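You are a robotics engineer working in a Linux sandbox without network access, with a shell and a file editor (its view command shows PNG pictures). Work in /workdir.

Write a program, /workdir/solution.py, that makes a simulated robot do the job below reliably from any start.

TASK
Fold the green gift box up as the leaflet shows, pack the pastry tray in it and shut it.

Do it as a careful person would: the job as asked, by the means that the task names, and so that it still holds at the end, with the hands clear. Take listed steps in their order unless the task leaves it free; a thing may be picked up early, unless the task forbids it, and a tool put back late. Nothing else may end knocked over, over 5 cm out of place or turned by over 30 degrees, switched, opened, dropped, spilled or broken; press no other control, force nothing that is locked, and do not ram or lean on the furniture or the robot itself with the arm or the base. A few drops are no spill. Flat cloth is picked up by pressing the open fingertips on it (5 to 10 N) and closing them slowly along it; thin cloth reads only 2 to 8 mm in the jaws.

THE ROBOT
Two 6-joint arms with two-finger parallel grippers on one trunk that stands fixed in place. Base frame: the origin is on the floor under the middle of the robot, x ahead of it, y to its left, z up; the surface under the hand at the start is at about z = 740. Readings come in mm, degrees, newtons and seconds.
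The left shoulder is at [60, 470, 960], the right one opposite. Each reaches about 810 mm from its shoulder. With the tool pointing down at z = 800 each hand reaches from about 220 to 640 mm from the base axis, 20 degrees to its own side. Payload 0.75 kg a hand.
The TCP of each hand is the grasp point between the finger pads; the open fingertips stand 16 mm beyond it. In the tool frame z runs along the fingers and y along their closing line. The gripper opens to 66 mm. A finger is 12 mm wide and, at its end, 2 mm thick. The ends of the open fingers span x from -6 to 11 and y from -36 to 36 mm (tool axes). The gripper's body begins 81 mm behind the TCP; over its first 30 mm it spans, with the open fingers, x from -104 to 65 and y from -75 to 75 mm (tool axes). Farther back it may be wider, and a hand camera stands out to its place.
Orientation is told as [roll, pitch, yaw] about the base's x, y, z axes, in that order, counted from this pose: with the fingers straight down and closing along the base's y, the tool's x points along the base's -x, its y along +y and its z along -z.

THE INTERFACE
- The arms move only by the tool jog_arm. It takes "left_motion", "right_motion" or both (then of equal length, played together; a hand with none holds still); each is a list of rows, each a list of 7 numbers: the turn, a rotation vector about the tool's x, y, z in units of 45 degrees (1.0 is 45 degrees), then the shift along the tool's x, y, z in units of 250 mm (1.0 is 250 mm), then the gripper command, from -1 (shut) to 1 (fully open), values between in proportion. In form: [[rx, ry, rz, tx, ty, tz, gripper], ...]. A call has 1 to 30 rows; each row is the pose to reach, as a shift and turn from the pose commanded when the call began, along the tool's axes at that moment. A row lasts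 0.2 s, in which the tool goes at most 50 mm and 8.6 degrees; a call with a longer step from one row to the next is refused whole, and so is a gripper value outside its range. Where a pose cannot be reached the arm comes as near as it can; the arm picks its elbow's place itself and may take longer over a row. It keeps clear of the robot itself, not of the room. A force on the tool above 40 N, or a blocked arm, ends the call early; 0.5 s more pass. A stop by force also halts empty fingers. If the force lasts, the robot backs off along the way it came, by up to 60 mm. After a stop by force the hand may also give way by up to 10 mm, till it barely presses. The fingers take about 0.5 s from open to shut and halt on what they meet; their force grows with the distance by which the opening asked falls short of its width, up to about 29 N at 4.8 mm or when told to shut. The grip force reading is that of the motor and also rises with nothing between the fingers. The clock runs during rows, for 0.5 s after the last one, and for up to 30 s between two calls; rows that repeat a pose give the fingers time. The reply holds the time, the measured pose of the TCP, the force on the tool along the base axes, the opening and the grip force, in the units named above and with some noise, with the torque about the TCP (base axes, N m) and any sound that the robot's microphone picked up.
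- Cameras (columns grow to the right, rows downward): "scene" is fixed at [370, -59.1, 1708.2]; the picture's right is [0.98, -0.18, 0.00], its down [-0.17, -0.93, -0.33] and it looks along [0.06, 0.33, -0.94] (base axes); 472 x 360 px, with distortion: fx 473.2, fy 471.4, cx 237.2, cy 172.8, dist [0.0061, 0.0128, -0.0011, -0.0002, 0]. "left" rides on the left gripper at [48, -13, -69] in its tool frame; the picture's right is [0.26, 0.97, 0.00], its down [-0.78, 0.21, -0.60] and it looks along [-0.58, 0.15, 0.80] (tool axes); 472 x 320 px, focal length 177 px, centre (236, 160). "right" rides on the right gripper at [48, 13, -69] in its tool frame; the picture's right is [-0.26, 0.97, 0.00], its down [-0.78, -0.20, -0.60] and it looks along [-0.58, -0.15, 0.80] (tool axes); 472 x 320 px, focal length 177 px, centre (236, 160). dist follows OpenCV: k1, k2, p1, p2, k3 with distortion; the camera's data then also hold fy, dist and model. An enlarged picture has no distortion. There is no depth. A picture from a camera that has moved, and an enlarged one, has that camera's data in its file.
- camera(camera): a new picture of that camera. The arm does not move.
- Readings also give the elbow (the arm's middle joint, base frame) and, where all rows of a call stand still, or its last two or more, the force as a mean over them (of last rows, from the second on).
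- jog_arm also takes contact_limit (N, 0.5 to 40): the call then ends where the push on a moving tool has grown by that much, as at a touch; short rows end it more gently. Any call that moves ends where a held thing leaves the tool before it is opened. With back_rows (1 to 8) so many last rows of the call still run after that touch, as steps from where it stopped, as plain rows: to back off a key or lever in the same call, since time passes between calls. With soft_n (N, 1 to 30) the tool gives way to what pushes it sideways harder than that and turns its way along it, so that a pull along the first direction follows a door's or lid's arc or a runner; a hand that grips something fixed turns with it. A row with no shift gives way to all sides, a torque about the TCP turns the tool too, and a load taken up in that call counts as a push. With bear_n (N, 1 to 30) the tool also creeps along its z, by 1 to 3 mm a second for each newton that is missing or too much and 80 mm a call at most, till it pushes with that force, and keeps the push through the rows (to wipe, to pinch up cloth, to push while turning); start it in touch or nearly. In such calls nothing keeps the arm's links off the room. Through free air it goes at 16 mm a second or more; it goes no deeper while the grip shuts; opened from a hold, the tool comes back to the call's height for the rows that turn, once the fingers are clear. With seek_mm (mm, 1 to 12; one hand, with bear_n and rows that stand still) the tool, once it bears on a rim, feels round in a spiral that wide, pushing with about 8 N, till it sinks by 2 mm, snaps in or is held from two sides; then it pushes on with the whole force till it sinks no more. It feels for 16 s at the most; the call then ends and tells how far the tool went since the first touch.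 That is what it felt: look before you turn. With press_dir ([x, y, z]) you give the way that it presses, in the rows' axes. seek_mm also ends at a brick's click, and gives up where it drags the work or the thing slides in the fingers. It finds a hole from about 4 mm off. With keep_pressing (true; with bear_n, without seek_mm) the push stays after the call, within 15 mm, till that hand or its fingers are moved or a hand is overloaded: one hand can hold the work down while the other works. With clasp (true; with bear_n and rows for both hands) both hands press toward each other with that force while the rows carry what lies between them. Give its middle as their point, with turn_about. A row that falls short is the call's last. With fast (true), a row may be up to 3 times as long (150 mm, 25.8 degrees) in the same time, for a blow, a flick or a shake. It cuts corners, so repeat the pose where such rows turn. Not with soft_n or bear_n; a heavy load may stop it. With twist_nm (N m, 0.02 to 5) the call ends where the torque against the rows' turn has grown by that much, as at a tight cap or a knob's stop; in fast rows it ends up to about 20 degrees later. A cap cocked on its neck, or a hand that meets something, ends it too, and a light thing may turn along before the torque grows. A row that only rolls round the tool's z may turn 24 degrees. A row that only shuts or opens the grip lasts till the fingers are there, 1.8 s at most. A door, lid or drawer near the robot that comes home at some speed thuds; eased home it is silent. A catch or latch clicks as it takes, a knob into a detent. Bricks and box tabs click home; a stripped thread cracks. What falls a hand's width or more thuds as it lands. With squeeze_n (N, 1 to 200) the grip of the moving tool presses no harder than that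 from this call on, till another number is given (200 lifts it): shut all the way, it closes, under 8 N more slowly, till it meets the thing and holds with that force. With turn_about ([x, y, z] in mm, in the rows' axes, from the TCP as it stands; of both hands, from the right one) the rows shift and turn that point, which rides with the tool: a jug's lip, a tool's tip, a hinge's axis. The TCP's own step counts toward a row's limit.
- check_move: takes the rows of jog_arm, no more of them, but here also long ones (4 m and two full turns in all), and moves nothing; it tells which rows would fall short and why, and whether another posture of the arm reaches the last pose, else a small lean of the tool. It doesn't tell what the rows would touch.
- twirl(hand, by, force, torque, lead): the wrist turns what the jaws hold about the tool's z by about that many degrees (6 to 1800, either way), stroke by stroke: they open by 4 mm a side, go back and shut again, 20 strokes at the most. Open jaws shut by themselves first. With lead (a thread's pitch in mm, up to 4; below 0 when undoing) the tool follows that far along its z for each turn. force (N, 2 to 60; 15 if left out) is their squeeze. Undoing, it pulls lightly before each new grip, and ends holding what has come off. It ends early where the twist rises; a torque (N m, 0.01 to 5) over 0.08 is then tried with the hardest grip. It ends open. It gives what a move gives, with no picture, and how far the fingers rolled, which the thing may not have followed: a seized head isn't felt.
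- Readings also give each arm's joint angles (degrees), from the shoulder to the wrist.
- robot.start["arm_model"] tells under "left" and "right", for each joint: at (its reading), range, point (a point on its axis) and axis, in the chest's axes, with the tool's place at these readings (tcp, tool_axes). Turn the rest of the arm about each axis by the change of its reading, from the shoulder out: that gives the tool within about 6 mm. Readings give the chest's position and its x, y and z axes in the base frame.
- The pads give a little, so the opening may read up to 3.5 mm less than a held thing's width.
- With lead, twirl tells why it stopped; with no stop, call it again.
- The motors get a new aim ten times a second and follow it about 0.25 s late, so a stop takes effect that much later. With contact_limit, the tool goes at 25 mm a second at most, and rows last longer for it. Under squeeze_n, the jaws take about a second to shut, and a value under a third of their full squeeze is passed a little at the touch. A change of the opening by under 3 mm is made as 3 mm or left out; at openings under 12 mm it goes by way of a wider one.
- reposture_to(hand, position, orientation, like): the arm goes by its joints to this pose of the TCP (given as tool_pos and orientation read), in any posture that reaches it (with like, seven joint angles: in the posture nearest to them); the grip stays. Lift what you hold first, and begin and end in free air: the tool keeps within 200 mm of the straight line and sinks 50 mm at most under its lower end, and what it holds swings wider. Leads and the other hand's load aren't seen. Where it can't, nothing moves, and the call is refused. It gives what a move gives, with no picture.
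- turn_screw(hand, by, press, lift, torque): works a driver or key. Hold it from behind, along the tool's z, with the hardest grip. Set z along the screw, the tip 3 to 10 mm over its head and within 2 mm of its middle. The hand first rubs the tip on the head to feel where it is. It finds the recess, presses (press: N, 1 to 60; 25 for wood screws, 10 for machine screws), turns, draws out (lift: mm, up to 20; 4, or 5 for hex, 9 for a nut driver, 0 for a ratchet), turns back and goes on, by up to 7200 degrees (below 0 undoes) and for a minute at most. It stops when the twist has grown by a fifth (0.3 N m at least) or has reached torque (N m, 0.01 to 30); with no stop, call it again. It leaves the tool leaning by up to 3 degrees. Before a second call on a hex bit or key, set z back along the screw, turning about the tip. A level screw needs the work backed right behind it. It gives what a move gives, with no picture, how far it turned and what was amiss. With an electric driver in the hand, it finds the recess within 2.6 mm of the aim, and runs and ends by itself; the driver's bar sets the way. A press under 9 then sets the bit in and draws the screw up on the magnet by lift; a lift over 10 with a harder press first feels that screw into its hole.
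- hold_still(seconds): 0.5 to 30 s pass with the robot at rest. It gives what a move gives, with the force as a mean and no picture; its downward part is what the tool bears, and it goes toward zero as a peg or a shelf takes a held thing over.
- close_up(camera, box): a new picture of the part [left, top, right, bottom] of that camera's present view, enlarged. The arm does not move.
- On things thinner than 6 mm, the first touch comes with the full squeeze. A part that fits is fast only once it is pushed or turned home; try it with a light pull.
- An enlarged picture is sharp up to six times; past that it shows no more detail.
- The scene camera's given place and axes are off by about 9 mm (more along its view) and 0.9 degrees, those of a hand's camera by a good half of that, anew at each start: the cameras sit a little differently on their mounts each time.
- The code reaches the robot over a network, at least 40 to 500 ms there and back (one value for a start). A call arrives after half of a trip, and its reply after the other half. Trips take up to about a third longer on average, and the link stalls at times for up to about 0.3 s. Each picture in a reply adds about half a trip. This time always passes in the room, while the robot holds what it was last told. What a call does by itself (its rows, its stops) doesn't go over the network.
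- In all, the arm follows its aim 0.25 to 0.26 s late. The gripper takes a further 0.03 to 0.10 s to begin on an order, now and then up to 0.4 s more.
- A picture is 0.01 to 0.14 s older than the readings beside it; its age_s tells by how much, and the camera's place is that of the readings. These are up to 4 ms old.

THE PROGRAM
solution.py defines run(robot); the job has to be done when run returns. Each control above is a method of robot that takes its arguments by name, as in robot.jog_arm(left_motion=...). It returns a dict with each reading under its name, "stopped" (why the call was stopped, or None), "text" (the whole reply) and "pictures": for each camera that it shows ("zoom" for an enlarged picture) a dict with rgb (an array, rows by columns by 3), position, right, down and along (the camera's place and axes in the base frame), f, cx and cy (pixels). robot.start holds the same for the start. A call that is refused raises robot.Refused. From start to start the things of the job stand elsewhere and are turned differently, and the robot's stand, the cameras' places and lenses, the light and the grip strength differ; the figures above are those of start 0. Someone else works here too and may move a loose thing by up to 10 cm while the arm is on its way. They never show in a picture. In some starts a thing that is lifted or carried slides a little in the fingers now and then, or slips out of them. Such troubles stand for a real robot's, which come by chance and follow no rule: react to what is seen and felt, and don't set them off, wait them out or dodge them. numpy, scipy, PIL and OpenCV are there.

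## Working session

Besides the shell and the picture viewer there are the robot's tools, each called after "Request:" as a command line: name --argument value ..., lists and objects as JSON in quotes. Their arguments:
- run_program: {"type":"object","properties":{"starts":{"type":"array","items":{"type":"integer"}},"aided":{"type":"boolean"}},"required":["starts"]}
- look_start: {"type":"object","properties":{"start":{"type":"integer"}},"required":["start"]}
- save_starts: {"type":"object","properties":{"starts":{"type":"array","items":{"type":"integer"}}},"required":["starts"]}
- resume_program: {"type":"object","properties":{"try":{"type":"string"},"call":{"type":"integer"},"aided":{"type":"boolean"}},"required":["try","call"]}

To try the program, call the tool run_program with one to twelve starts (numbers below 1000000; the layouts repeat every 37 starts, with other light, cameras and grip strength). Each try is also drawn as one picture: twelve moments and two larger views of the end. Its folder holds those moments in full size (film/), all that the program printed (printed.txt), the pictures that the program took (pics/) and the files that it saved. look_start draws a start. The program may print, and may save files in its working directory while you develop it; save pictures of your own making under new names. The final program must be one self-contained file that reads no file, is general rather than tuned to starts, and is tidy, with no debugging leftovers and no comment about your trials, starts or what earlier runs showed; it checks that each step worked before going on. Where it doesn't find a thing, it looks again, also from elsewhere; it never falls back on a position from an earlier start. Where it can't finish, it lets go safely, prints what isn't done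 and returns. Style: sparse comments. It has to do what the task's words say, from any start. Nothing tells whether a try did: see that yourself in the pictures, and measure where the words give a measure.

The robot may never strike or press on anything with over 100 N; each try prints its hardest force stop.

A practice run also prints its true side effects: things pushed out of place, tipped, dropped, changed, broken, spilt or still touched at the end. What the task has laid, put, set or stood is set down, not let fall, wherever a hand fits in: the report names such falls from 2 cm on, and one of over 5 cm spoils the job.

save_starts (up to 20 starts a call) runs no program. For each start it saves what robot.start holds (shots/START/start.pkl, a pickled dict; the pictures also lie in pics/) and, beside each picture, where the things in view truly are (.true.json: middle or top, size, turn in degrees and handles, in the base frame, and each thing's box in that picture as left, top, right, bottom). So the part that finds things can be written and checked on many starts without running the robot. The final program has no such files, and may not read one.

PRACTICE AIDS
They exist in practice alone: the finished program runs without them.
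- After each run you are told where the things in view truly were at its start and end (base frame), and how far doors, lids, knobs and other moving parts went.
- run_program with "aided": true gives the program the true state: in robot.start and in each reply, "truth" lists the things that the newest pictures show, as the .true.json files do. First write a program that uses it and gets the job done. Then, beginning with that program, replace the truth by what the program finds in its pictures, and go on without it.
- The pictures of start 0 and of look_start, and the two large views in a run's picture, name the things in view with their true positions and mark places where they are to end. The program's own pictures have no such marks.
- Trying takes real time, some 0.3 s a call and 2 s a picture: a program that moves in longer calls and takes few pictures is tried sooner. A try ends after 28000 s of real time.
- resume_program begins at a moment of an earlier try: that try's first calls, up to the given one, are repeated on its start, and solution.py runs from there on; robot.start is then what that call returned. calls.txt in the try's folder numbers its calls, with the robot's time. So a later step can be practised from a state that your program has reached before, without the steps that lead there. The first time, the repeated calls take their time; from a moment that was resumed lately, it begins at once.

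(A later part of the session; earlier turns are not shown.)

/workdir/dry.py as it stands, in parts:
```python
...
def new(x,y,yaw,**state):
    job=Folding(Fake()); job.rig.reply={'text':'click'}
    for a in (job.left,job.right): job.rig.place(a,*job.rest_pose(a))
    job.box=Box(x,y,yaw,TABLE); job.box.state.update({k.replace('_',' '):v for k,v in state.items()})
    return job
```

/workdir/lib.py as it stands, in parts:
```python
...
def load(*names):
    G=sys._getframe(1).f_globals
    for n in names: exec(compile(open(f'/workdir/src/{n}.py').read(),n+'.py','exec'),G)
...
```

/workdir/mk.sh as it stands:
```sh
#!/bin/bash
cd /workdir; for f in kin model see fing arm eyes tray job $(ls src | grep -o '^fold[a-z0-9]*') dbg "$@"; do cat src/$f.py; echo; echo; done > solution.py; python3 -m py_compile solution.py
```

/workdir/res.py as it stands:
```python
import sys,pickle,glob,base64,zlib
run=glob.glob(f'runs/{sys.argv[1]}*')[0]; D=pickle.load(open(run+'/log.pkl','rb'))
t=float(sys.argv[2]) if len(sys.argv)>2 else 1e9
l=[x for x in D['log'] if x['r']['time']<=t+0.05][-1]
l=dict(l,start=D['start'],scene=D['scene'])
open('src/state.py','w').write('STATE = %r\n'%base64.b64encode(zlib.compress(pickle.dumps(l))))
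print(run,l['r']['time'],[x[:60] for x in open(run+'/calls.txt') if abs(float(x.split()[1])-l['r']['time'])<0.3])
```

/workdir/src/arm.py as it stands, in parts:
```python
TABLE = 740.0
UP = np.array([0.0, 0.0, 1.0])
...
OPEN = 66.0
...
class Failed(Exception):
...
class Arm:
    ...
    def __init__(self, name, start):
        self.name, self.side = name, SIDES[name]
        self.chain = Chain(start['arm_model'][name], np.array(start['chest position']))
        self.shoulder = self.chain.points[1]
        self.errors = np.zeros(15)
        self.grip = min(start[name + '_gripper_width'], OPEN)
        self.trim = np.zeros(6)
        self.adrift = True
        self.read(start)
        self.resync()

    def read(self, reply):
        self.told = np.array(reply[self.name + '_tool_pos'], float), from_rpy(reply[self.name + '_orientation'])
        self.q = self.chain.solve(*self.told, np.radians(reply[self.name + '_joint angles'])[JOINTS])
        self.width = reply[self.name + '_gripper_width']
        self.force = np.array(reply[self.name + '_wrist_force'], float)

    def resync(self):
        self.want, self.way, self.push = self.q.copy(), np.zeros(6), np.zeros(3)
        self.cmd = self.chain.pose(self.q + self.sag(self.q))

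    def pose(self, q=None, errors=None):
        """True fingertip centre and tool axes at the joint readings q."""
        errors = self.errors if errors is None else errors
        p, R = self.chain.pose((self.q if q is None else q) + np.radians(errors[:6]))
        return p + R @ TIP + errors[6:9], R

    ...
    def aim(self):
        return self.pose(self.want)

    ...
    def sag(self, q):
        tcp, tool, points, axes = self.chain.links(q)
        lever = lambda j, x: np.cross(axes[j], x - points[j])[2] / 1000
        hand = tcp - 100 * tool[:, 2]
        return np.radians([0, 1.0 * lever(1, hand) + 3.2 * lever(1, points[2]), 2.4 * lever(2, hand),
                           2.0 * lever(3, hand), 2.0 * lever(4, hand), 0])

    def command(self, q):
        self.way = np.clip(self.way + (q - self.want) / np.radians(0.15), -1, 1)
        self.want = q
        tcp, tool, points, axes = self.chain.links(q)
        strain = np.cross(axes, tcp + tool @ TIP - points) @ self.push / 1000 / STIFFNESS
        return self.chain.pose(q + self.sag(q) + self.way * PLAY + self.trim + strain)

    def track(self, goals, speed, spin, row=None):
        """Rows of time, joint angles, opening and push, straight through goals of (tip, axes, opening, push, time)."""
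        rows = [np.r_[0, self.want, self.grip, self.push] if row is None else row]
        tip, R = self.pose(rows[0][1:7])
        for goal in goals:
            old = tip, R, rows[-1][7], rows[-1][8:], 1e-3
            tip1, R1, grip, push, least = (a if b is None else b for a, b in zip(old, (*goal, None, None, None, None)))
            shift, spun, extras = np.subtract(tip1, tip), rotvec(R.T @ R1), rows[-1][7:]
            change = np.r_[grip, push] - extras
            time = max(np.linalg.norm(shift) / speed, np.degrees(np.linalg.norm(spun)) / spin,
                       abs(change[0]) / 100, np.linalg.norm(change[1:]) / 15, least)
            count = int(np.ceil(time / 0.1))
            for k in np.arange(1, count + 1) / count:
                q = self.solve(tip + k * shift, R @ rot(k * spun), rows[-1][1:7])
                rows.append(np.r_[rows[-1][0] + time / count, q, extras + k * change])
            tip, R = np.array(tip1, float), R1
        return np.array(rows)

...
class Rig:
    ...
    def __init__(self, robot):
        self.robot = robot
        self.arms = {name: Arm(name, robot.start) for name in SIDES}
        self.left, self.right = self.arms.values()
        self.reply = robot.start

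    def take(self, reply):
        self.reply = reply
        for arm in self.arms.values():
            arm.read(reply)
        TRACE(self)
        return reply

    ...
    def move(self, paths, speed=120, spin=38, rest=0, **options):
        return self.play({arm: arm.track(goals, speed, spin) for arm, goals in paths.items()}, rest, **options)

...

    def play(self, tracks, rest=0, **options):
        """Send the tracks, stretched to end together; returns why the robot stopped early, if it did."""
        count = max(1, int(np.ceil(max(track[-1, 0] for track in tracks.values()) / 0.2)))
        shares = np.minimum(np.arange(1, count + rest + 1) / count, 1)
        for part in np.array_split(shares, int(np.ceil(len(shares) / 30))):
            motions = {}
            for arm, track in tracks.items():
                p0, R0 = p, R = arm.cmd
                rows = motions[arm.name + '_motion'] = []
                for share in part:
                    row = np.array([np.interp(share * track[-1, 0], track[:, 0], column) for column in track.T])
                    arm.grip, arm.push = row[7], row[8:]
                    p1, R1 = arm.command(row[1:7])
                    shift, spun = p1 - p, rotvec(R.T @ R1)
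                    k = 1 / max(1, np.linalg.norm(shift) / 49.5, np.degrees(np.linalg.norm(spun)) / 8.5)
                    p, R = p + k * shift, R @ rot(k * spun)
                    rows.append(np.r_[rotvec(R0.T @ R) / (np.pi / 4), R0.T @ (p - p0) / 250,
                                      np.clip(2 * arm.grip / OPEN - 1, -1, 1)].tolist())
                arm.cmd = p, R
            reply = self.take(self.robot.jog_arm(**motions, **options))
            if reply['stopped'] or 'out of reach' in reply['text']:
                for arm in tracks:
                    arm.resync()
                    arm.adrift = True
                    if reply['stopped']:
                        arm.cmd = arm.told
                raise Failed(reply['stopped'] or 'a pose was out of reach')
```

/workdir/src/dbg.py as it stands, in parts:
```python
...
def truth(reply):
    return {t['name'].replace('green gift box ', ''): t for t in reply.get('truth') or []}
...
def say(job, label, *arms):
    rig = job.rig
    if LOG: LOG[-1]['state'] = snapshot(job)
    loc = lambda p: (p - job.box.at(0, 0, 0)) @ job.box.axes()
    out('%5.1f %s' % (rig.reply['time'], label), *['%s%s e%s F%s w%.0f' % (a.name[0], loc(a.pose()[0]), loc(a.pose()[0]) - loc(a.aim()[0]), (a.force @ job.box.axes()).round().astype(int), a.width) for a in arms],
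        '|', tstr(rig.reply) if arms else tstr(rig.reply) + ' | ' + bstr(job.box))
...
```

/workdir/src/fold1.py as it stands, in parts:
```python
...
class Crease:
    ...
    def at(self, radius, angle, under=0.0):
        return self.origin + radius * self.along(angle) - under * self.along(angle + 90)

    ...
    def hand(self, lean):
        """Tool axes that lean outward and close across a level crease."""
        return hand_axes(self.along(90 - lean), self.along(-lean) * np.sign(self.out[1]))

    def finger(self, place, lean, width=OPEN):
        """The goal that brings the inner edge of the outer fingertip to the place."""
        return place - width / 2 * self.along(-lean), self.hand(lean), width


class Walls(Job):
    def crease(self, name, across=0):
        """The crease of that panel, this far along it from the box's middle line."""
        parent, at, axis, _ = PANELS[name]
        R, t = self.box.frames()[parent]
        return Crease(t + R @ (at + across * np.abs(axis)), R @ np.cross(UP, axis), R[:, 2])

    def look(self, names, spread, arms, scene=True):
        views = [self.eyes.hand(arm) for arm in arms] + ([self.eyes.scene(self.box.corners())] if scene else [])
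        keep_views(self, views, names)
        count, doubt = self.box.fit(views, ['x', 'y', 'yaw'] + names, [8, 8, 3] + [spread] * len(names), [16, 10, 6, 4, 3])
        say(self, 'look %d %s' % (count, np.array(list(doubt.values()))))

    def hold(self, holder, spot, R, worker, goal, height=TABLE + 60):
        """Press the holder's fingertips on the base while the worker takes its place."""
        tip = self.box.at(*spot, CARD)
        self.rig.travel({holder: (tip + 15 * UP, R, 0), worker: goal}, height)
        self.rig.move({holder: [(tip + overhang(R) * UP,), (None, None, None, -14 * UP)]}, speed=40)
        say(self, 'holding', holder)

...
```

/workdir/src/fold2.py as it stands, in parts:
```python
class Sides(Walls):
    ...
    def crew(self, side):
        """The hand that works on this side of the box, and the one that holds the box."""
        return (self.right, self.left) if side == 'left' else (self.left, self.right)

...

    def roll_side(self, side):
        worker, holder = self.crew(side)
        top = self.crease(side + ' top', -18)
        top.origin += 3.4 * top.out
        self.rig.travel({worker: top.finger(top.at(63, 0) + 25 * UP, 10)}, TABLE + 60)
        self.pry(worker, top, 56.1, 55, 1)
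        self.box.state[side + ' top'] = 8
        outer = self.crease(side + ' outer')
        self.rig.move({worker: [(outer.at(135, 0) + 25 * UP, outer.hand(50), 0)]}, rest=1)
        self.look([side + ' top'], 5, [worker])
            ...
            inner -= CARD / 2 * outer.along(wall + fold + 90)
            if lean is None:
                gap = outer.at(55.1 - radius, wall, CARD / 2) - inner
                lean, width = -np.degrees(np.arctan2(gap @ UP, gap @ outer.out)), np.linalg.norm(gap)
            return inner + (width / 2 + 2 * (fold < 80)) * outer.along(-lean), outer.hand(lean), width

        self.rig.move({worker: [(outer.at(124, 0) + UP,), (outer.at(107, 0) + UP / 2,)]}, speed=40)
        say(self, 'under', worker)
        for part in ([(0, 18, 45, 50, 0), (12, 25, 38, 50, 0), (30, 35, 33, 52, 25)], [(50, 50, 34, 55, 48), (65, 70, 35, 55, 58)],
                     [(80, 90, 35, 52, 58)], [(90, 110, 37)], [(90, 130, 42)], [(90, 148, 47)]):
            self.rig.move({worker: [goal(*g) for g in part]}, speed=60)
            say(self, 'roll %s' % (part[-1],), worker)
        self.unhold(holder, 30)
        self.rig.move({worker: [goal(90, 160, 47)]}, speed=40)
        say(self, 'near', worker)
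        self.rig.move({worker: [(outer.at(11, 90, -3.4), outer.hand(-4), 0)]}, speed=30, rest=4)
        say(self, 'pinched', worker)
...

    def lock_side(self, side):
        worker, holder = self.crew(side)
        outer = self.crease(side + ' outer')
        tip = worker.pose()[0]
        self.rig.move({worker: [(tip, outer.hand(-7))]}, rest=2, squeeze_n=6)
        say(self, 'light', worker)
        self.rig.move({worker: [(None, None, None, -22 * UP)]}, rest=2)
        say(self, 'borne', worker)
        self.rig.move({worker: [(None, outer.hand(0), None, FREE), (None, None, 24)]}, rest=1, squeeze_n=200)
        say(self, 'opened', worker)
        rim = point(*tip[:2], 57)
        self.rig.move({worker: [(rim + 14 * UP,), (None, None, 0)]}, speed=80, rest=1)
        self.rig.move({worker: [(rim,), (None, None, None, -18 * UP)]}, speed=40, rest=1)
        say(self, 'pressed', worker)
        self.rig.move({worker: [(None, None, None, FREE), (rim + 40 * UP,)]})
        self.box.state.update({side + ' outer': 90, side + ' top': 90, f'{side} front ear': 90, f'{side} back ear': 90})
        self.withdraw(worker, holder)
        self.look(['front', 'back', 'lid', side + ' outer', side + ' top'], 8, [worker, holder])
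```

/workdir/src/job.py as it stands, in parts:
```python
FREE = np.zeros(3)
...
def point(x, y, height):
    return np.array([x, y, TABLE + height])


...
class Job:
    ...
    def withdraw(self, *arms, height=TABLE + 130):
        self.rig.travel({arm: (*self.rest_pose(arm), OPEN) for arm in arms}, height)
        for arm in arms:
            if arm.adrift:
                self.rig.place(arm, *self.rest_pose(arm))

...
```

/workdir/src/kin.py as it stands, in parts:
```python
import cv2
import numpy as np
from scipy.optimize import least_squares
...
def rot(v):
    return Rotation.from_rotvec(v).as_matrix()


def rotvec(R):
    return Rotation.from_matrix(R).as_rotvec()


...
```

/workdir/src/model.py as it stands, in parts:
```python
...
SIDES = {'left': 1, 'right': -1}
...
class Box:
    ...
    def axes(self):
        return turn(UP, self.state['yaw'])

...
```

Request:
resume_program --try "040_start3" --call 161 --aided true

```text
start 3: the program ran to its end; ended at 282 s after 16 calls; force stops 0; side effects: gift box is still touched; picture: runs/041_start3/film.png
truly, at the start (base frame, mm): green gift box middle [316.0, 35.0, 741.0], turned -95.0 degrees; pastry tray middle [406.0, -260.0, 754.0], turned -105.0 degrees; green gift box inside top [320.0, 35.0, 743.0], turned -95.0 degrees; green gift box left outer wall middle [326.0, 151.0, 741.0], turned to -0.0 degrees (shut 90.0, open 0.0); green gift box left back ear middle [403.0, 136.0, 741.0], turned to 0.0 degrees (shut 90.0, open 0.0); green gift box left wall top middle [329.0, 182.0, 741.0], turned to -0.0 degrees (shut 90.0, open 0.0); green gift box back wall middle [395.0, 29.0, 741.0], turned to -0.0 degrees (shut 90.0, open 0.0); green gift box left front ear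 middle [248.0, 149.0, 741.0], turned to -0.0 degrees (shut 90.0, open 0.0); green gift box left inner wall middle [331.0, 212.0, 741.0], turned to -0.0 degrees (shut 90.0, open 0.0); green gift box front wall middle [238.0, 42.0, 741.0], turned to 0.0 degrees (shut 90.0, open 0.0); green gift box left lid wing middle [481.0, 118.0, 741.0], turned to 0.0 degrees (shut 90.0, open 0.0); green gift box lid middle [472.0, 22.0, 741.0], turned to -0.0 degrees (shut 90.0, open 0.0); green gift box right outer wall middle [306.0, -80.0, 741.0], turned to -0.0 degrees (shut 90.0, open 0.0); green gift box right back ear middle [384.0, -78.0, 741.0], turned to 0.0 degrees (shut 90.0, open 0.0); green gift box right front ear middle [230.0, -65.0, 741.0], turned to -0.0 degrees (shut 90.0, open 0.0); green gift box right wall top middle [303.0, -111.0, 741.0], turned to -0.0 degrees (shut 90.0, open 0.0)
truly, at the end (base frame, mm): green gift box middle [387.0, 7.0, 741.0], turned 91.0 degrees; pastry tray middle [486.0, -326.0, 754.0], turned -90.0 degrees; green gift box inside top [383.0, 7.0, 743.0], turned 91.0 degrees; green gift box right front ear middle [419.0, 97.0, 770.0], turned to 80.5 degrees (shut 90.0, open 0.0); green gift box left inner wall middle [389.0, -99.0, 811.0], turned to 36.7 degrees (shut 90.0, open 0.0); green gift box front wall middle [443.0, 8.0, 768.0], turned to 82.3 degrees (shut 90.0, open 0.0); green gift box right back ear middle [353.0, 93.0, 771.0], turned to 86.9 degrees (shut 90.0, open 0.0); green gift box right outer wall middle [386.0, 123.0, 742.0], turned to 0.5 degrees (shut 90.0, open 0.0); green gift box left wall top middle [389.0, -116.0, 787.0], turned to 42.0 degrees (shut 90.0, open 0.0); green gift box back wall middle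 [331.0, 7.0, 769.0], turned to 80.6 degrees (shut 90.0, open 0.0); green gift box left outer wall middle [389.0, -98.0, 763.0], turned to 50.3 degrees (shut 90.0, open 0.0); green gift box left back ear middle [355.0, -79.0, 771.0], turned to 86.6 degrees (shut 90.0, open 0.0); green gift box right wall top middle [386.0, 154.0, 742.0], turned to -0.1 degrees (shut 90.0, open 0.0); green gift box left lid wing middle [290.0, -91.0, 829.0], turned to 0.1 degrees (shut 90.0, open 0.0); green gift box right inner wall middle [385.0, 184.0, 742.0], turned to 0.0 degrees (shut 90.0, open 0.0); green gift box lid middle [289.0, 6.0, 829.0], turned to -39.5 degrees (shut 90.0, open 0.0)
truly, parts that move: green gift box left outer wall turns from 90 (shut) to 0 (open) degrees: -0 at the start, -0.1 to 92.2 on the way, 50.3 at the end; green gift box left back ear turns from 90 (shut) to 0 (open) degrees: 0 at the start, 0 to 86.6 on the way, 86.6 at the end; green gift box left wall top turns from 90 (shut) to 0 (open) degrees: -0 at the start, -0.1 to 75.8 on the way, 42 at the end; green gift box back wall turns from 90 (shut) to 0 (open) degrees: -0 at the start, -0 to 80.6 on the way, 80.6 at the end; green gift box left front ear turns from 90 (shut) to 0 (open) degrees: -0 at the start, -23.3 to 156.1 on the way, 88.6 at the end; green gift box left inner wall turns from 90 (shut) to 0 (open) degrees: -0 at the start, -0.2 to 68.5 on the way, 36.7 at the end; green gift box front wall turns from 90 (shut) to 0 (open) degrees: 0 at the start, 0 to 89.9 on the way, 82.3 at the end; green gift box left lid wing turns from 90 (shut) to 0 (open) degrees: 0 at the start, 0 to 0.2 on the way, 0.1 at the end
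```

```bash
cd /workdir && ./lg 1 80 | sed -E 's/\| box.*//'
```

```text
== runs/041_start3
told [394.4 -65.1 778.1] [17.  -2.3 -0.5]
262.6 start r[-6.7 73.6 20.8] e[0. 0. 0.] F[3 2 0] w34 
told [394.4 -64.9 778.2] [17.  -2.3 -0.5]
told [394.4 -64.9 778.3] [17.  -2.3 -0.5]
267.4 free r[ -7.   97.2 115.4] e[-1.2 -1.7  8.2] F[-6 -5 -3] w66 
268.5 free r[-30.   96.1 121. ] e[-4.2 -3.  13.9] F[8 7 2] w66 
269.7 free r[-30.1  75.7 121.8] e[-4.1 -3.5 14.6] F[7 7 0] w66 
270.8 free r[-28.   75.9 139. ] e[-1.9 -3.2 11.8] F[-1 -1 -5] w66 
272.0 free r[ -8.3  76.3 137.1] e[-2.3 -2.5 10. ] F[-9 -7 -2] w66 
273.2 free r[ -8.1  95.5 137.4] e[-2.3 -3.3 10.2] F[-9 -9 -2] w66 
274.3 free r[ -7.4  94.2 119.2] e[-1.7 -4.7 12. ] F[1 0 3] w66 
276.3 placed r[-26.8  98.5 110.2] e[-1.1 -0.7  3. ] F[8 6 1] w66 
277.5 placed r[-27.   78.1 109.9] e[-0.9 -1.   2.7] F[7 8 1] w66 
278.6 placed r[-26.   79.2 126.3] e[ 0.   0.1 -0.8] F[-1  0 -4] w66 
279.8 placed r[ -6.9  79.6 125.6] e[-0.8  0.8 -1.5] F[-9 -8 -3] w66 
281.0 placed r[ -5.5  99.6 125. ] e[ 0.3  0.8 -2.2] F[-7 -8 -1] w66 
282.1 placed r[ -5.9  99.4 106.9] e[-0.2  0.5 -0.3] F[2 0 3] w66 
```

```bash
cd /workdir && cat > d2.py <<'E'
from dry import *
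D=pickle.load(open('runs/040_start3/log.pkl','rb'))
job=new(382,4,181); a=job.right
l=D['log'][-1]; vars(a).update(l['state']['arms']['right']); a.resync()
print('sag',(a.cmd[0]-a.told[0])@job.box.axes(), np.degrees(rotvec(a.cmd[1]@a.told[1].T)))
D=pickle.load(open('runs/041_start3/log.pkl','rb'))
for l in D['log'][2:]:
    vars(a).update(l['state']['arms']['right']); print(l['r']['time'], np.degrees(a.q-a.want), np.degrees(rotvec(a.pose()[1]@a.aim()[1].T)))
E
python3 d2.py; grep -h -o "stopped in row[^\[]*" runs/*/log.txt | sed -E 's/row [0-9]+//' | sort | uniq -c
```

```text
sag [-5.6 -5.8 14.9] [ 1.4 -1.3 -0. ]
267.4 [ 0.1 -0.9 -0.  -0.1 -0.   0.2] [ 0.6 -0.7 -0.1]
268.5 [ 0.  -1.5 -0.1 -0.1 -0.6  0.2] [ 1.3 -1.6 -0.2]
269.7 [ 0.1 -1.4 -0.3 -0.3 -0.3  0.2] [ 1.2 -1.6 -0. ]
270.8 [ 0.1 -1.1 -0.2  0.1 -0.2 -0.1] [ 1.1 -1.1  0.1]
272.0 [ 0.1 -1.  -0.1 -0.2 -0.4  0.4] [ 0.9 -1.1 -0.2]
273.2 [ 0.1 -1.  -0.3 -0.1 -0.3  0.6] [ 1.  -1.  -0.5]
274.3 [ 0.1 -1.2 -0.1  0.4 -0.4 -0.1] [ 1.4 -1.  -0.1]
275.1 [ 0.1 -0.8 -0.   0.1 -0.4 -0.1] [ 0.8 -0.9  0.1]
276.3 [ 0.  -0.3 -0.  -0.1 -0.1 -0. ] [ 0.2 -0.5  0.1]
277.5 [ 0.1 -0.2 -0.1 -0.2 -0.1 -0. ] [ 0.1 -0.5  0.2]
278.6 [ 0.1  0.1 -0.1 -0.3  0.1  0.2] [-0.3 -0.1  0.1]
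279.8 [-0.1  0.1  0.1  0.  -0.2 -0.1] [-0.   0.  -0.1]
281.0 [-0.1  0.1  0.3  0.1 -0.3 -0.1] [-0.   0.1 -0.1]
282.1 [-0.1 -0.1  0.3  0.1 -0.4  0. ] [ 0.2 -0.1 -0.2]
      2 stopped in  (left hand): the force on the tool passed its limit at 40 N (the readings 
      1 stopped in  (left hand): the force on the tool passed its limit at 40 N (the readings are from after the stop); the commanded pose is now the measured one 
      1 stopped in  (left hand): the force on the tool passed its limit at 40 N (the readings are from after the stop); the commanded pose is now the measured one']
      1 stopped in  (left hand): the force on the tool passed its limit at 42 N (the readings are from after the stop); the commanded pose is now the measured one 
      1 stopped in  (left hand): the force on the tool passed its limit at 42 N (the readings are from after the stop); the commanded pose is now the measured one']
      1 stopped in  (left hand): the force on the tool passed its limit at 46 N (the readings are from after the stop); the commanded pose is now the measured one 
      1 stopped in  (left hand): the force on the tool passed its limit at 46 N (the readings are from after the stop); the commanded pose is now the measured one']
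      2 stopped in  (left hand): the force on the tool passed its limit at 47 N (the readings are from after the stop); the commanded pose is now the measured one 
      2 stopped in  (left hand): the force on the tool passed its limit at 47 N (the readings are from after the stop); the commanded pose is now the measured one']
      1 stopped in  (left hand): the force on the tool passed its limit at 51 N (the readings are from after the stop); the commanded pose is now the measured one 
      1 stopped in  (left hand): the force on the tool passed its limit at 51 N (the readings are from after the stop); the commanded pose is now the measured one']
      1 stopped in  (right hand): the held thing left the tool; the commanded pose is now the 
      1 stopped in  (right hand): the held thing left the tool; the commanded pose is now the measured one
```

```bash
cd /workdir
python3 - <<'E'
p='/workdir/src/arm.py'; s=open(p).read()
i=s.index("    def play(self")
s=s[:i]+'''    def play(self, tracks, rest=0, **options):
        """Send the tracks, stretched to end together. Card that only comes off a finger does not end them."""
        count = max(1, int(np.ceil(max(track[-1, 0] for track in tracks.values()) / 0.2)))
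        shares = np.minimum(np.arange(1, count + rest + 1) / count, 1)
        while len(shares):
            done = int(np.ceil(len(shares) / np.ceil(len(shares) / 30)))
            motions = {arm.name + '_motion': arm.rows(track, shares[:done]) for arm, track in tracks.items()}
            reply = self.take(self.robot.jog_arm(**motions, **options))
            trouble = reply['stopped'] or ('a pose was out of reach' if 'out of reach' in reply['text'] else None)
            if trouble:
                for arm in tracks:
                    arm.resync()
                row = re.search(r'row (\\d+).*held thing left', trouble)
                if not row or self.carrying:
                    raise Failed(trouble)
                done = max(1, int(row[1]) - 1)
            shares = shares[done:]
'''
s=s.replace('''    def track(self, goals''','''    def rows(self, track, shares):
        """Rows for jog_arm at these shares of a track."""
        (p0, R0), rows = self.cmd, []
        for share in shares:
            row = np.array([np.interp(share * track[-1, 0], track[:, 0], column) for column in track.T])
            self.grip, self.push = row[7], row[8:]
            (p, R), (p1, R1) = self.cmd, self.command(row[1:7])
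            shift, spun = p1 - p, rotvec(R.T @ R1)
            k = 1 / max(1, np.linalg.norm(shift) / 49.5, np.degrees(np.linalg.norm(spun)) / 8.5)
            self.cmd = p, R = p + k * shift, R @ rot(k * spun)
            rows.append(np.r_[rotvec(R0.T @ R) / (np.pi / 4), R0.T @ (p - p0) / 250,
                              np.clip(2 * self.grip / OPEN - 1, -1, 1)].tolist())
        return rows

    def track(self, goals''')
s=s.replace('''        self.cmd = self.chain.pose(self.q + self.sag(self.q))
''','''        self.cmd = self.chain.pose(self.q + 0.8 * self.sag(self.q))
        self.adrift = True
''')
s=s.replace("        self.trim = np.zeros(6)\n        self.adrift = True\n","")
s=s.replace(" + self.trim + strain"," + strain")
s=s.replace("        self.reply = robot.start\n","        self.reply, self.carrying = robot.start, False\n")
open(p,'w').write(s)
p='/workdir/src/kin.py'; s=open(p).read()
s=s.replace("import cv2\n","import re\n\nimport cv2\n"); open(p,'w').write(s)
p='/workdir/src/fold2.py'; s=open(p).read()
s=s.replace('''        for part in ([(0, 18, 45, 50, 0)''','''        if 'SKIP' in globals(): pass
        for part in ([(0, 18, 45, 50, 0)''') if 0 else s
open(p,'w').write(s)
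E
python3 res.py 040 239.7; cat > src/e.py <<'E'
def script(job):
    job.roll_side('left')
    job.hold(job.right, (-12, 28), job.crease('right outer').hand(-20), job.left, job.left.aim(), TABLE + 85)
    job.roll_side('right')
E
./mk.sh state e
```

```text
runs/040_start3 239.7 ['143 239.7 s jog_arm\n', '144 239.8 s camera\n', '145 239.9 s camera\n', '146 239.9 s close_up\n']
```

Request:
resume_program --try "040_start3" --call 146 --aided true

```text
start 3: the program ran to its end; ended at 332 s after 58 calls; force stops 0; side effects: none; picture: runs/042_start3/film.png
truly, at the start (base frame, mm): green gift box middle [316.0, 35.0, 741.0], turned -95.0 degrees; pastry tray middle [406.0, -260.0, 754.0], turned -105.0 degrees; green gift box inside top [320.0, 35.0, 743.0], turned -95.0 degrees; green gift box left outer wall middle [326.0, 151.0, 741.0], turned to -0.0 degrees (shut 90.0, open 0.0); green gift box left back ear middle [403.0, 136.0, 741.0], turned to 0.0 degrees (shut 90.0, open 0.0); green gift box left wall top middle [329.0, 182.0, 741.0], turned to -0.0 degrees (shut 90.0, open 0.0); green gift box back wall middle [395.0, 29.0, 741.0], turned to -0.0 degrees (shut 90.0, open 0.0); green gift box left front ear middle [248.0, 149.0, 741.0], turned to -0.0 degrees (shut 90.0, open 0.0); green gift box left inner wall middle [331.0, 212.0, 741.0], turned to -0.0 degrees (shut 90.0, open 0.0); green gift box front wall middle [238.0, 42.0, 741.0], turned to 0.0 degrees (shut 90.0, open 0.0); green gift box left lid wing middle [481.0, 118.0, 741.0], turned to 0.0 degrees (shut 90.0, open 0.0); green gift box lid middle [472.0, 22.0, 741.0], turned to -0.0 degrees (shut 90.0, open 0.0); green gift box right outer wall middle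 [306.0, -80.0, 741.0], turned to -0.0 degrees (shut 90.0, open 0.0); green gift box right back ear middle [384.0, -78.0, 741.0], turned to 0.0 degrees (shut 90.0, open 0.0); green gift box right front ear middle [230.0, -65.0, 741.0], turned to -0.0 degrees (shut 90.0, open 0.0); green gift box right wall top middle [303.0, -111.0, 741.0], turned to -0.0 degrees (shut 90.0, open 0.0)
truly, at the end (base frame, mm): green gift box middle [487.0, -181.0, 781.0], turned 81.0 degrees; pastry tray middle [490.0, -327.0, 754.0], turned -93.0 degrees; green gift box inside top [484.0, -180.0, 779.0], turned 81.0 degrees; green gift box left wall top middle [433.0, -297.0, 810.0], turned to 41.3 degrees (shut 90.0, open 0.0); green gift box left inner wall middle [426.0, -271.0, 819.0], turned to 63.6 degrees (shut 90.0, open 0.0); green gift box left front ear middle [473.0, -266.0, 824.0], turned to 87.9 degrees (shut 90.0, open 0.0); green gift box left outer wall middle [455.0, -283.0, 794.0], turned to 50.9 degrees (shut 90.0, open 0.0); green gift box left lid wing middle [345.0, -257.0, 758.0], turned to 0.1 degrees (shut 90.0, open 0.0); green gift box left back ear middle [431.0, -260.0, 773.0], turned to 86.4 degrees (shut 90.0, open 0.0); green gift box front wall middle [501.0, -183.0, 841.0], turned to 82.3 degrees (shut 90.0, open 0.0); green gift box lid middle [360.0, -161.0, 759.0], turned to -41.5 degrees (shut 90.0, open 0.0); green gift box back wall middle [432.0, -172.0, 755.0], turned to 80.8 degrees (shut 90.0, open 0.0); green gift box tuck flap middle [288.0, -150.0, 746.0], turned to 2.7 degrees (shut 90.0, open 0.0); green gift box right front ear middle [499.0, -96.0, 825.0], turned to 86.2 degrees (shut 90.0, open 0.0); green gift box right back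 ear middle [457.0, -89.0, 774.0], turned to 86.3 degrees (shut 90.0, open 0.0); green gift box right lid wing middle [374.0, -65.0, 759.0], turned to -1.5 degrees (shut 90.0, open 0.0)
truly, parts that move: green gift box left outer wall turns from 90 (shut) to 0 (open) degrees: -0 at the start, -0 to 92 on the way, 50.9 at the end; green gift box left back ear turns from 90 (shut) to 0 (open) degrees: 0 at the start, 0 to 100.6 on the way, 86.4 at the end; green gift box left wall top turns from 90 (shut) to 0 (open) degrees: -0 at the start, -0.1 to 76.4 on the way, 41.3 at the end; green gift box back wall turns from 90 (shut) to 0 (open) degrees: -0 at the start, -0 to 81.8 on the way, 80.8 at the end; green gift box left front ear turns from 90 (shut) to 0 (open) degrees: -0 at the start, -23.3 to 156.1 on the way, 87.9 at the end; green gift box left inner wall turns from 90 (shut) to 0 (open) degrees: -0 at the start, -0.2 to 111.4 on the way, 63.6 at the end; green gift box front wall turns from 90 (shut) to 0 (open) degrees: 0 at the start, 0 to 89.9 on the way, 82.3 at the end; green gift box left lid wing turns from 90 (shut) to 0 (open) degrees: 0 at the start, 0 to 0.2 on the way, 0.1 at the end
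```

```bash
cd /workdir && ./lg 1 80 | sed -E 's/box [0-9]+,(-?[0-9]+),74[0-9] /\1 /'
```

```text
== runs/042_start3
245.1 bearing r[-18.4 169.4   5.3] e[-0.4 -0.9 -0.8] F[ 6 15  4] w66 | 6 y180 t0 RFe=80 RBe=87 LFe=83 LBe=87 F=83 B=80 lid=-39
247.9 pried r[-20.9 146.8  50.1] e[-2.9  0.9 -0.7] F[-1  7  0] w66 | 8 y181 t0 Lt=19 Li=34 RFe=80 RBe=87 LFe=83 LBe=87 F=83 B=80
251.1 look 385 [0.1 0.2 0.1 0.3] | 8 y181 t0 Lt=3 Li=11 RFe=80 RBe=87 LFe=83 LBe=87 F=83 B=80 lid=-39 | est 382.5,4.1 y180.9 F=83 B=80 lid=-39 tuck=3 LFe=85 LBe=85 Li=7 RFe=85 RBe=85
253.1 under r[ -3.5 199.9   2. ] e[-3.5  4.7  0.2] F[6 6 5] w0 | 8 y181 t0 Lt=3 Li=11 RFe=80 RBe=87 LFe=83 LBe=87 F=83 B=80 lid=-39
254.8 roll (30, 35, 33, 52, 25) r[ -4.6 169.7  51.6] e[-4.6  5.2 -0.2] F[ 0  4 -5] w24 | 7 y181 t0 Lt=19 Li=34 Lo=18 RFe=80 RBe=87 LFe=83 LBe=86 F=83 B=80
256.6 roll (65, 70, 35, 55, 58) r[ -4.1 105.7  61.2] e[-4.1  1.5  3. ] F[5 4 4] w58 | 7 y181 t0 Lt=14 Li=24 Lo=78 RFe=80 RBe=87 LFe=87 LBe=86 F=83 B=80
257.8 roll (80, 90, 35, 52, 58) r[-4.7 79.3 49.2] e[-4.7  1.8  3.6] F[6 7 4] w58 | 7 y181 t0 Lt=30 Li=34 Lo=92 RFe=80 RBe=87 LFe=105 LBe=101 F=82 B=80
259.0 roll (90, 110, 37) r[-5.1 68.5 37.9] e[-5.1  0.1  3.8] F[4 4 2] w51 | 7 y181 t0 Lt=67 Li=32 Lo=92 RFe=80 RBe=87 LFe=100 LBe=97 F=82 B=80
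259.9 roll (90, 130, 42) r[-6.4 69.5 30.3] e[-6.4  0.3  6.4] F[5 8 6] w44 | 7 y181 t0 Lt=75 Li=45 Lo=91 RFe=80 RBe=87 LFe=95 LBe=96 F=82 B=80
260.9 roll (90, 148, 47) r[-7.6 73.6 21.7] e[-7.6  1.   7.5] F[6 8 6] w33 | 7 y181 t0 Lt=75 Li=69 Lo=91 RFe=80 RBe=87 LFe=95 LBe=96 F=82 B=80
264.1 near r[-2.5 73.7 17.4] e[-2.5 -3.1  5.7] F[5 6 4] w24 | 12 y181 t0 Lt=76 Li=84 Lo=89 RFe=80 RBe=87 LFe=89 LBe=89 F=82 B=81
265.8 pinched r[-2.7 81.  18.7] e[-2.7 -3.8  6.4] F[5 8 4] w8 | 11 y181 t1 Lt=72 Ro=1 Li=108 Lo=90 RFe=80 RBe=87 LFe=90 LBe=90 F=82 B=81
267.0 light r[-5.4 79.9 23.2] e[-2.7 -1.2  4.5] F[6 9 4] w9 | 12 y181 t2 Lt=72 Ro=2 Li=108 Lo=90 RFe=80 RBe=87 LFe=90 LBe=90 F=82 B=82
269.6 borne r[-2.2 81.8  9. ] e[ 0.5  0.7 -9.7] F[-2 -3 11] w10 | 11 y181 t0 Lt=73 Ro=1 Li=108 Lo=90 RFe=80 RBe=87 LFe=90 LBe=90 F=82 B=82
273.0 opened r[-0.8 81.9 17.1] e[ 1.9  0.8 -1.6] F[-1 -2 -4] w22 | 4 y181 t1 Lt=61 Ro=1 Li=102 Lo=89 RFe=80 RBe=87 LFe=89 LBe=89 F=82 B=82
277.6 pressed r[ 5.6 92.5 36. ] e[  8.4  11.5 -21. ] F[3 2 3] w8 | box 381,-1,759 y181 t18 Lt=73 Rt=1 Ri=1 Ro=2 Li=107 Lo=90 RFe=87 RBe=86 LFe=90 LBe=90 F=85 B=82
282.6 look 1 [7.4 8.  3.  8.  4.8 7.2 8.  8. ] | box 485,-181,781 y170 t50 Lt=41 Li=64 Lo=51 RFe=86 RBe=86 LFe=88 LBe=86 F=82 B=81 lid=-42 tuck=3 | est 381.8,3.9 y180.8 F=83 B=79 lid=-40 tuck=3 LFe=90 LBe=90 Lo=90 Li=90 RFe=85 RBe
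288.3 holding r[-9.3 29.4 -0.5] e[ 2.7  1.4 -3.8] F[ 0  0 11] w0 | box 487,-181,781 y171 t51 Rt=1 Ri=1 Ro=1 Li=64 RFe=86 RBe=86 LFe=88 F=82 B=81 lid=-42 tuck=3 Rw=-2
293.8 bearing l[ -10.8 -151.4    9.2] e[ 7.2 18.9  3.1] F[ 7 -6  2] w66 | box 487,-181,781 y171 t51 Rt=1 Ri=1 Ro=1 Li=64 RFe=86 RBe=86 LFe=88 F=82 B=81 lid=-42 tuck=3 Rw=-2
296.4 pried l[ -11.1 -132.8   41.7] e[ 6.9  9.3 -3.6] F[ 0 -1 -5] w66 | box 487,-181,781 y171 t51 Rt=1 Ri=1 Ro=1 Li=64 RFe=86 RBe=86 LFe=88 F=82 B=81 lid=-42 tuck=3 Rw=-2
299.5 look 1 [3.5 7.8 2.8 5. ] | box 487,-181,781 y171 t51 Rt=1 Ri=1 Ro=1 Li=64 RFe=86 RBe=86 LFe=88 F=82 B=81 lid=-42 tuck=3 Rw=-2 | est 381.1,3.7 y180.7 F=83 B=79 lid=-40 tuck=3 LFe=90 LBe=90 Lo=90 Li=90 RFe=85 RBe=85 Ri=8
301.5 under l[  -1.2 -195.3    3.8] e[-1.2 -0.1  2. ] F[ 5 -3  4] w0 | box 487,-181,781 y171 t51 Rt=1 Ri=1 Ro=1 Li=64 RFe=86 RBe=86 LBe=86 F=82 B=81 lid=-42 tuck=3 Rw=-2
303.3 roll (30, 35, 33, 52, 25) l[  -1.4 -165.2   52. ] e[-1.4 -0.7  0.2] F[ 1 -2 -5] w25 | box 487,-181,781 y171 t51 Rt=1 Ri=1 Ro=1 Li=64 RFe=86 RBe=86 LBe=86 F=82 B=81 lid=-42 tuck=3 Rw=-2
305.1 roll (65, 70, 35, 55, 58) l[  -1.  -104.8   59.9] e[-1.  -0.5  1.7] F[ 5 -4  4] w58 | box 487,-181,781 y171 t51 Rt=1 Ri=1 Ro=1 Li=64 RFe=86 RBe=86 LBe=86 F=82 B=81 lid=-42 tuck=3 Rw=-2
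306.4 roll (80, 90, 35, 52, 58) l[ -1.9 -77.4  47.6] e[-1.9  0.   1.9] F[ 6 -6  3] w58 | box 487,-181,781 y171 t51 Rt=1 Ri=1 Ro=1 Li=64 RFe=86 RBe=86 LBe=86 F=82 B=81 lid=-42 tuck=3 Rw=-2
307.5 roll (90, 110, 37) l[ -0.3 -66.9  35.4] e[-0.3  1.6  1.3] F[ 6 -5  1] w51 | box 487,-181,781 y171 t51 Rt=1 Ri=1 Ro=1 Li=64 RFe=86 RBe=86 LBe=86 F=82 B=81 lid=-42 tuck=3 Rw=-2
309.0 roll (90, 130, 42) l[ -0.5 -68.6  26.1] e[-0.5  0.6  2.2] F[ 7 -7  2] w45 | box 487,-181,781 y171 t51 Rt=1 Ri=1 Ro=1 Li=64 RFe=86 RBe=86 LBe=86 F=82 B=81 lid=-42 tuck=3 Rw=-2
310.0 roll (90, 148, 47) l[ -0.6 -71.4  17.6] e[-0.6  1.2  3.3] F[ 6 -7  2] w35 | box 487,-181,781 y171 t51 Rt=1 Ri=1 Ro=1 Li=64 RFe=86 RBe=86 LBe=86 F=82 B=81 lid=-42 tuck=3 Rw=-2
313.6 near l[ -1.4 -76.4  14.3] e[-1.4  0.5  2.7] F[ 6 -7  1] w26 | box 487,-181,781 y171 t51 Rt=1 Ri=1 Ro=1 Li=64 RFe=86 RBe=86 LBe=86 F=82 B=81 lid=-42 tuck=3 Rw=-2
315.4 pinched l[ -0.4 -83.2  15.6] e[-0.4  1.6  3.3] F[ 8 -9  2] w0 | box 487,-181,781 y171 t51 Rt=1 Ri=1 Ro=1 Li=64 RFe=86 RBe=86 LBe=86 F=82 B=81 lid=-42 tuck=3 Rw=-2
316.6 light l[ -1.3 -82.1  18.5] e[-0.9  1.1  2.9] F[  6 -11   2] w0 | box 487,-181,781 y171 t51 Rt=1 Ri=1 Ro=1 Li=64 RFe=86 RBe=86 LBe=86 F=82 B=81 lid=-42 tuck=3 Rw=-2
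319.1 borne l[  3.8 -86.3   0.1] e[  4.2  -3.1 -15.5] F[ 1 -3  8] w0 | box 487,-181,781 y171 t51 Rt=1 Ri=1 Ro=1 Li=64 RFe=86 RBe=86 LBe=86 F=82 B=81 lid=-42 tuck=3 Rw=-2
321.9 opened l[  0.9 -82.1  14.8] e[ 1.4  1.1 -0.8] F[-7 10 -5] w24 | box 487,-181,781 y171 t51 Rt=1 Ri=1 Ro=1 Li=64 RFe=86 RBe=86 LBe=86 F=82 B=81 lid=-42 tuck=3 Rw=-2
326.7 pressed l[  7.7 -92.   37. ] e[  8.1  -8.9 -20. ] F[-1  2  2] w0 | box 487,-181,781 y171 t51 Rt=1 Ri=1 Ro=1 Li=64 RFe=86 RBe=86 LBe=86 F=82 B=81 lid=-42 tuck=3 Rw=-2
331.8 look 1 [7.4 8.  3.  8.  4.9 7.3 8.  8. ] | box 487,-181,781 y171 t51 Lt=41 Li=64 Lo=51 RFe=86 RBe=86 LFe=88 LBe=86 F=82 B=81 lid=-42 tuck=3 Rw=-2 | est 380.5,3.6 y180.6 F=83 B=78 lid=-40 tuck=3 LFe=90 LBe=90 Lo=90 Li=90 RFe=
```

```bash
cd /workdir
python3 - <<'E'
p='/workdir/src/fold2.py'; s=open(p).read()
i=s.index("    def lock_side(self, side):")
s=s[:i]+'''    def lock_side(self, side):
        worker, holder = self.crew(side)
        outer = self.crease(side + ' outer')
        self.rig.move({worker: [(worker.pose()[0], outer.hand(-7))]}, rest=2, squeeze_n=7)
        say(self, 'light', worker)
        self.rig.move({worker: [(None, None, None, -22 * UP)]}, rest=2)
        say(self, 'borne', worker)
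        tip = worker.pose()[0]
        self.rig.move({worker: [(tip, None, None, -6 * UP), (None, None, OPEN, FREE)]}, rest=2, squeeze_n=200)
        say(self, 'opened', worker)
        rim = point(*tip[:2], 57)
        self.rig.move({worker: [(tip + 12 * outer.out + 10 * UP, outer.hand(0)), (rim + 12 * outer.out + 25 * UP,)]}, speed=80, rest=1)
        self.box.state.update({side + ' outer': 90, side + ' top': 90, f'{side} front ear': 90, f'{side} back ear': 90})
        self.look(['front', 'back', 'lid', side + ' outer', side + ' top'], 8, [worker, holder])
        rim = self.box.at(0, 84.5 * SIDES[side], 57)
        self.rig.move({worker: [(rim + 12 * UP, None, 0)]}, rest=1)
        self.rig.move({worker: [(rim,), (None, None, None, -18 * UP)]}, speed=40, rest=1)
        say(self, 'pressed', worker)
        self.rig.move({worker: [(None, None, None, FREE), (rim + 40 * UP,)]})
        self.withdraw(worker, holder)
        self.look(['front', 'back', 'lid', side + ' outer', side + ' top'], 8, [worker, holder])
'''
s=s.replace('''    def roll_side(self, side):
''','''    def square_walls(self, side):
        """Press the ears down, which draws the front and back walls upright."""
        worker, s = self.crew(side)[0], SIDES[side]
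        R = self.crease(side + ' outer').hand(45)
        self.rig.move({worker: [(self.box.at(20, 135 * s, 62), R)]})
        for u in 27, -27:
            above, on = (self.box.at(u, 72 * s, height) for height in (60, 45))
            self.rig.move({worker: [(above,), (on, None, None, -5 * UP, 0.6)]}, rest=1)
            say(self, 'squared', worker)
            self.rig.move({worker: [(above, None, None, FREE)]})
        self.rig.move({worker: [(self.box.at(-20, 135 * s, 62),)]})

    def roll_side(self, side):
''')
open(p,'w').write(s)
E
python3 res.py 040 239.7; cat > src/e.py <<'E'
def script(job):
    job.square_walls('left')
    job.roll_side('left')
    if job.box.state['left outer'] < 85 or 'green gift box' not in truth(job.rig.reply) or truth(job.rig.reply)['green gift box']['tilt'] > 3: return
    job.hold(job.right, (-12, 28), job.crease('right outer').hand(-20), job.left, job.left.aim(), TABLE + 85)
    job.roll_side('right')
E
./mk.sh state e
cat > lg <<'E'
#!/bin/bash
cd /workdir; for d in $(ls -d runs/* | tail -${1:-1}); do echo "== $d"; sed -E 's/ tray [-0-9,]+ y[-0-9]+ t[0-9]+//; s/box ([0-9]+,-?[0-9]+),74[0-2] /\1 /; s/ t0 / /; s/\[ +/[/g; s/  +/ /g' $d/log.txt | grep -v '^ *[~^]*$' | cut -c1-230 | tail -${2:-70}; done
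E
```

```text
runs/040_start3 239.7 ['143 239.7 s jog_arm\n', '144 239.8 s camera\n', '145 239.9 s camera\n', '146 239.9 s close_up\n']
```

Request:
resume_program --try "040_start3" --call 146 --aided true

```text
start 3: the program ran to its end; ended at 343 s after 72 calls; force stops 0; side effects: none; picture: runs/043_start3/film.png
truly, at the start (base frame, mm): green gift box middle [316.0, 35.0, 741.0], turned -95.0 degrees; pastry tray middle [406.0, -260.0, 754.0], turned -105.0 degrees; green gift box inside top [320.0, 35.0, 743.0], turned -95.0 degrees; green gift box left outer wall middle [326.0, 151.0, 741.0], turned to -0.0 degrees (shut 90.0, open 0.0); green gift box left back ear middle [403.0, 136.0, 741.0], turned to 0.0 degrees (shut 90.0, open 0.0); green gift box left wall top middle [329.0, 182.0, 741.0], turned to -0.0 degrees (shut 90.0, open 0.0); green gift box back wall middle [395.0, 29.0, 741.0], turned to -0.0 degrees (shut 90.0, open 0.0); green gift box left front ear middle [248.0, 149.0, 741.0], turned to -0.0 degrees (shut 90.0, open 0.0); green gift box left inner wall middle [331.0, 212.0, 741.0], turned to -0.0 degrees (shut 90.0, open 0.0); green gift box front wall middle [238.0, 42.0, 741.0], turned to 0.0 degrees (shut 90.0, open 0.0); green gift box left lid wing middle [481.0, 118.0, 741.0], turned to 0.0 degrees (shut 90.0, open 0.0); green gift box lid middle [472.0, 22.0, 741.0], turned to -0.0 degrees (shut 90.0, open 0.0); green gift box right outer wall middle [306.0, -80.0, 741.0], turned to -0.0 degrees (shut 90.0, open 0.0); green gift box right back ear middle [384.0, -78.0, 741.0], turned to 0.0 degrees (shut 90.0, open 0.0); green gift box right front ear middle [230.0, -65.0, 741.0], turned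 to -0.0 degrees (shut 90.0, open 0.0); green gift box right wall top middle [303.0, -111.0, 741.0], turned to -0.0 degrees (shut 90.0, open 0.0)
truly, at the end (base frame, mm): green gift box middle [385.0, 5.0, 742.0], turned 91.0 degrees; pastry tray middle [486.0, -326.0, 754.0], turned -90.0 degrees; green gift box inside top [381.0, 5.0, 743.0], turned 91.0 degrees; green gift box right lid wing middle [298.0, 101.0, 835.0], turned to 0.4 degrees (shut 90.0, open 0.0); green gift box left lid wing middle [302.0, -93.0, 835.0], turned to 0.1 degrees (shut 90.0, open 0.0); green gift box right wall top middle [383.0, 90.0, 796.0], turned to 95.0 degrees (shut 90.0, open 0.0); green gift box left wall top middle [387.0, -80.0, 796.0], turned to 94.5 degrees (shut 90.0, open 0.0); green gift box right outer wall middle [383.0, 94.0, 769.0], turned to 89.5 degrees (shut 90.0, open 0.0); green gift box left outer wall middle [387.0, -83.0, 769.0], turned to 89.5 degrees (shut 90.0, open 0.0); green gift box left back ear middle [357.0, -80.0, 768.0], turned to 89.4 degrees (shut 90.0, open 0.0); green gift box right inner wall middle [383.0, 87.0, 769.0], turned to 84.3 degrees (shut 90.0, open 0.0); green gift box left inner wall middle [386.0, -76.0, 769.0], turned to 84.7 degrees (shut 90.0, open 0.0); green gift box tuck flap middle [253.0, 3.0, 891.0], turned to 2.2 degrees (shut 90.0, open 0.0)
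truly, parts that move: green gift box left outer wall turns from 90 (shut) to 0 (open) degrees: -0 at the start, -0 to 91.9 on the way, 89.5 at the end; green gift box left back ear turns from 90 (shut) to 0 (open) degrees: 0 at the start, 0 to 103.8 on the way, 89.4 at the end; green gift box left wall top turns from 90 (shut) to 0 (open) degrees: -0 at the start, -0.1 to 94.9 on the way, 94.5 at the end; green gift box back wall turns from 90 (shut) to 0 (open) degrees: -0 at the start, -0 to 88.5 on the way, 88.5 at the end; green gift box left front ear turns from 90 (shut) to 0 (open) degrees: -0 at the start, -0 to 102.7 on the way, 89.4 at the end; green gift box left inner wall turns from 90 (shut) to 0 (open) degrees: -0 at the start, -0.1 to 110.4 on the way, 84.7 at the end; green gift box front wall turns from 90 (shut) to 0 (open) degrees: 0 at the start, 0 to 89.3 on the way, 89.3 at the end; green gift box left lid wing turns from 90 (shut) to 0 (open) degrees: 0 at the start, 0 to 0.1 on the way, 0.1 at the end
```

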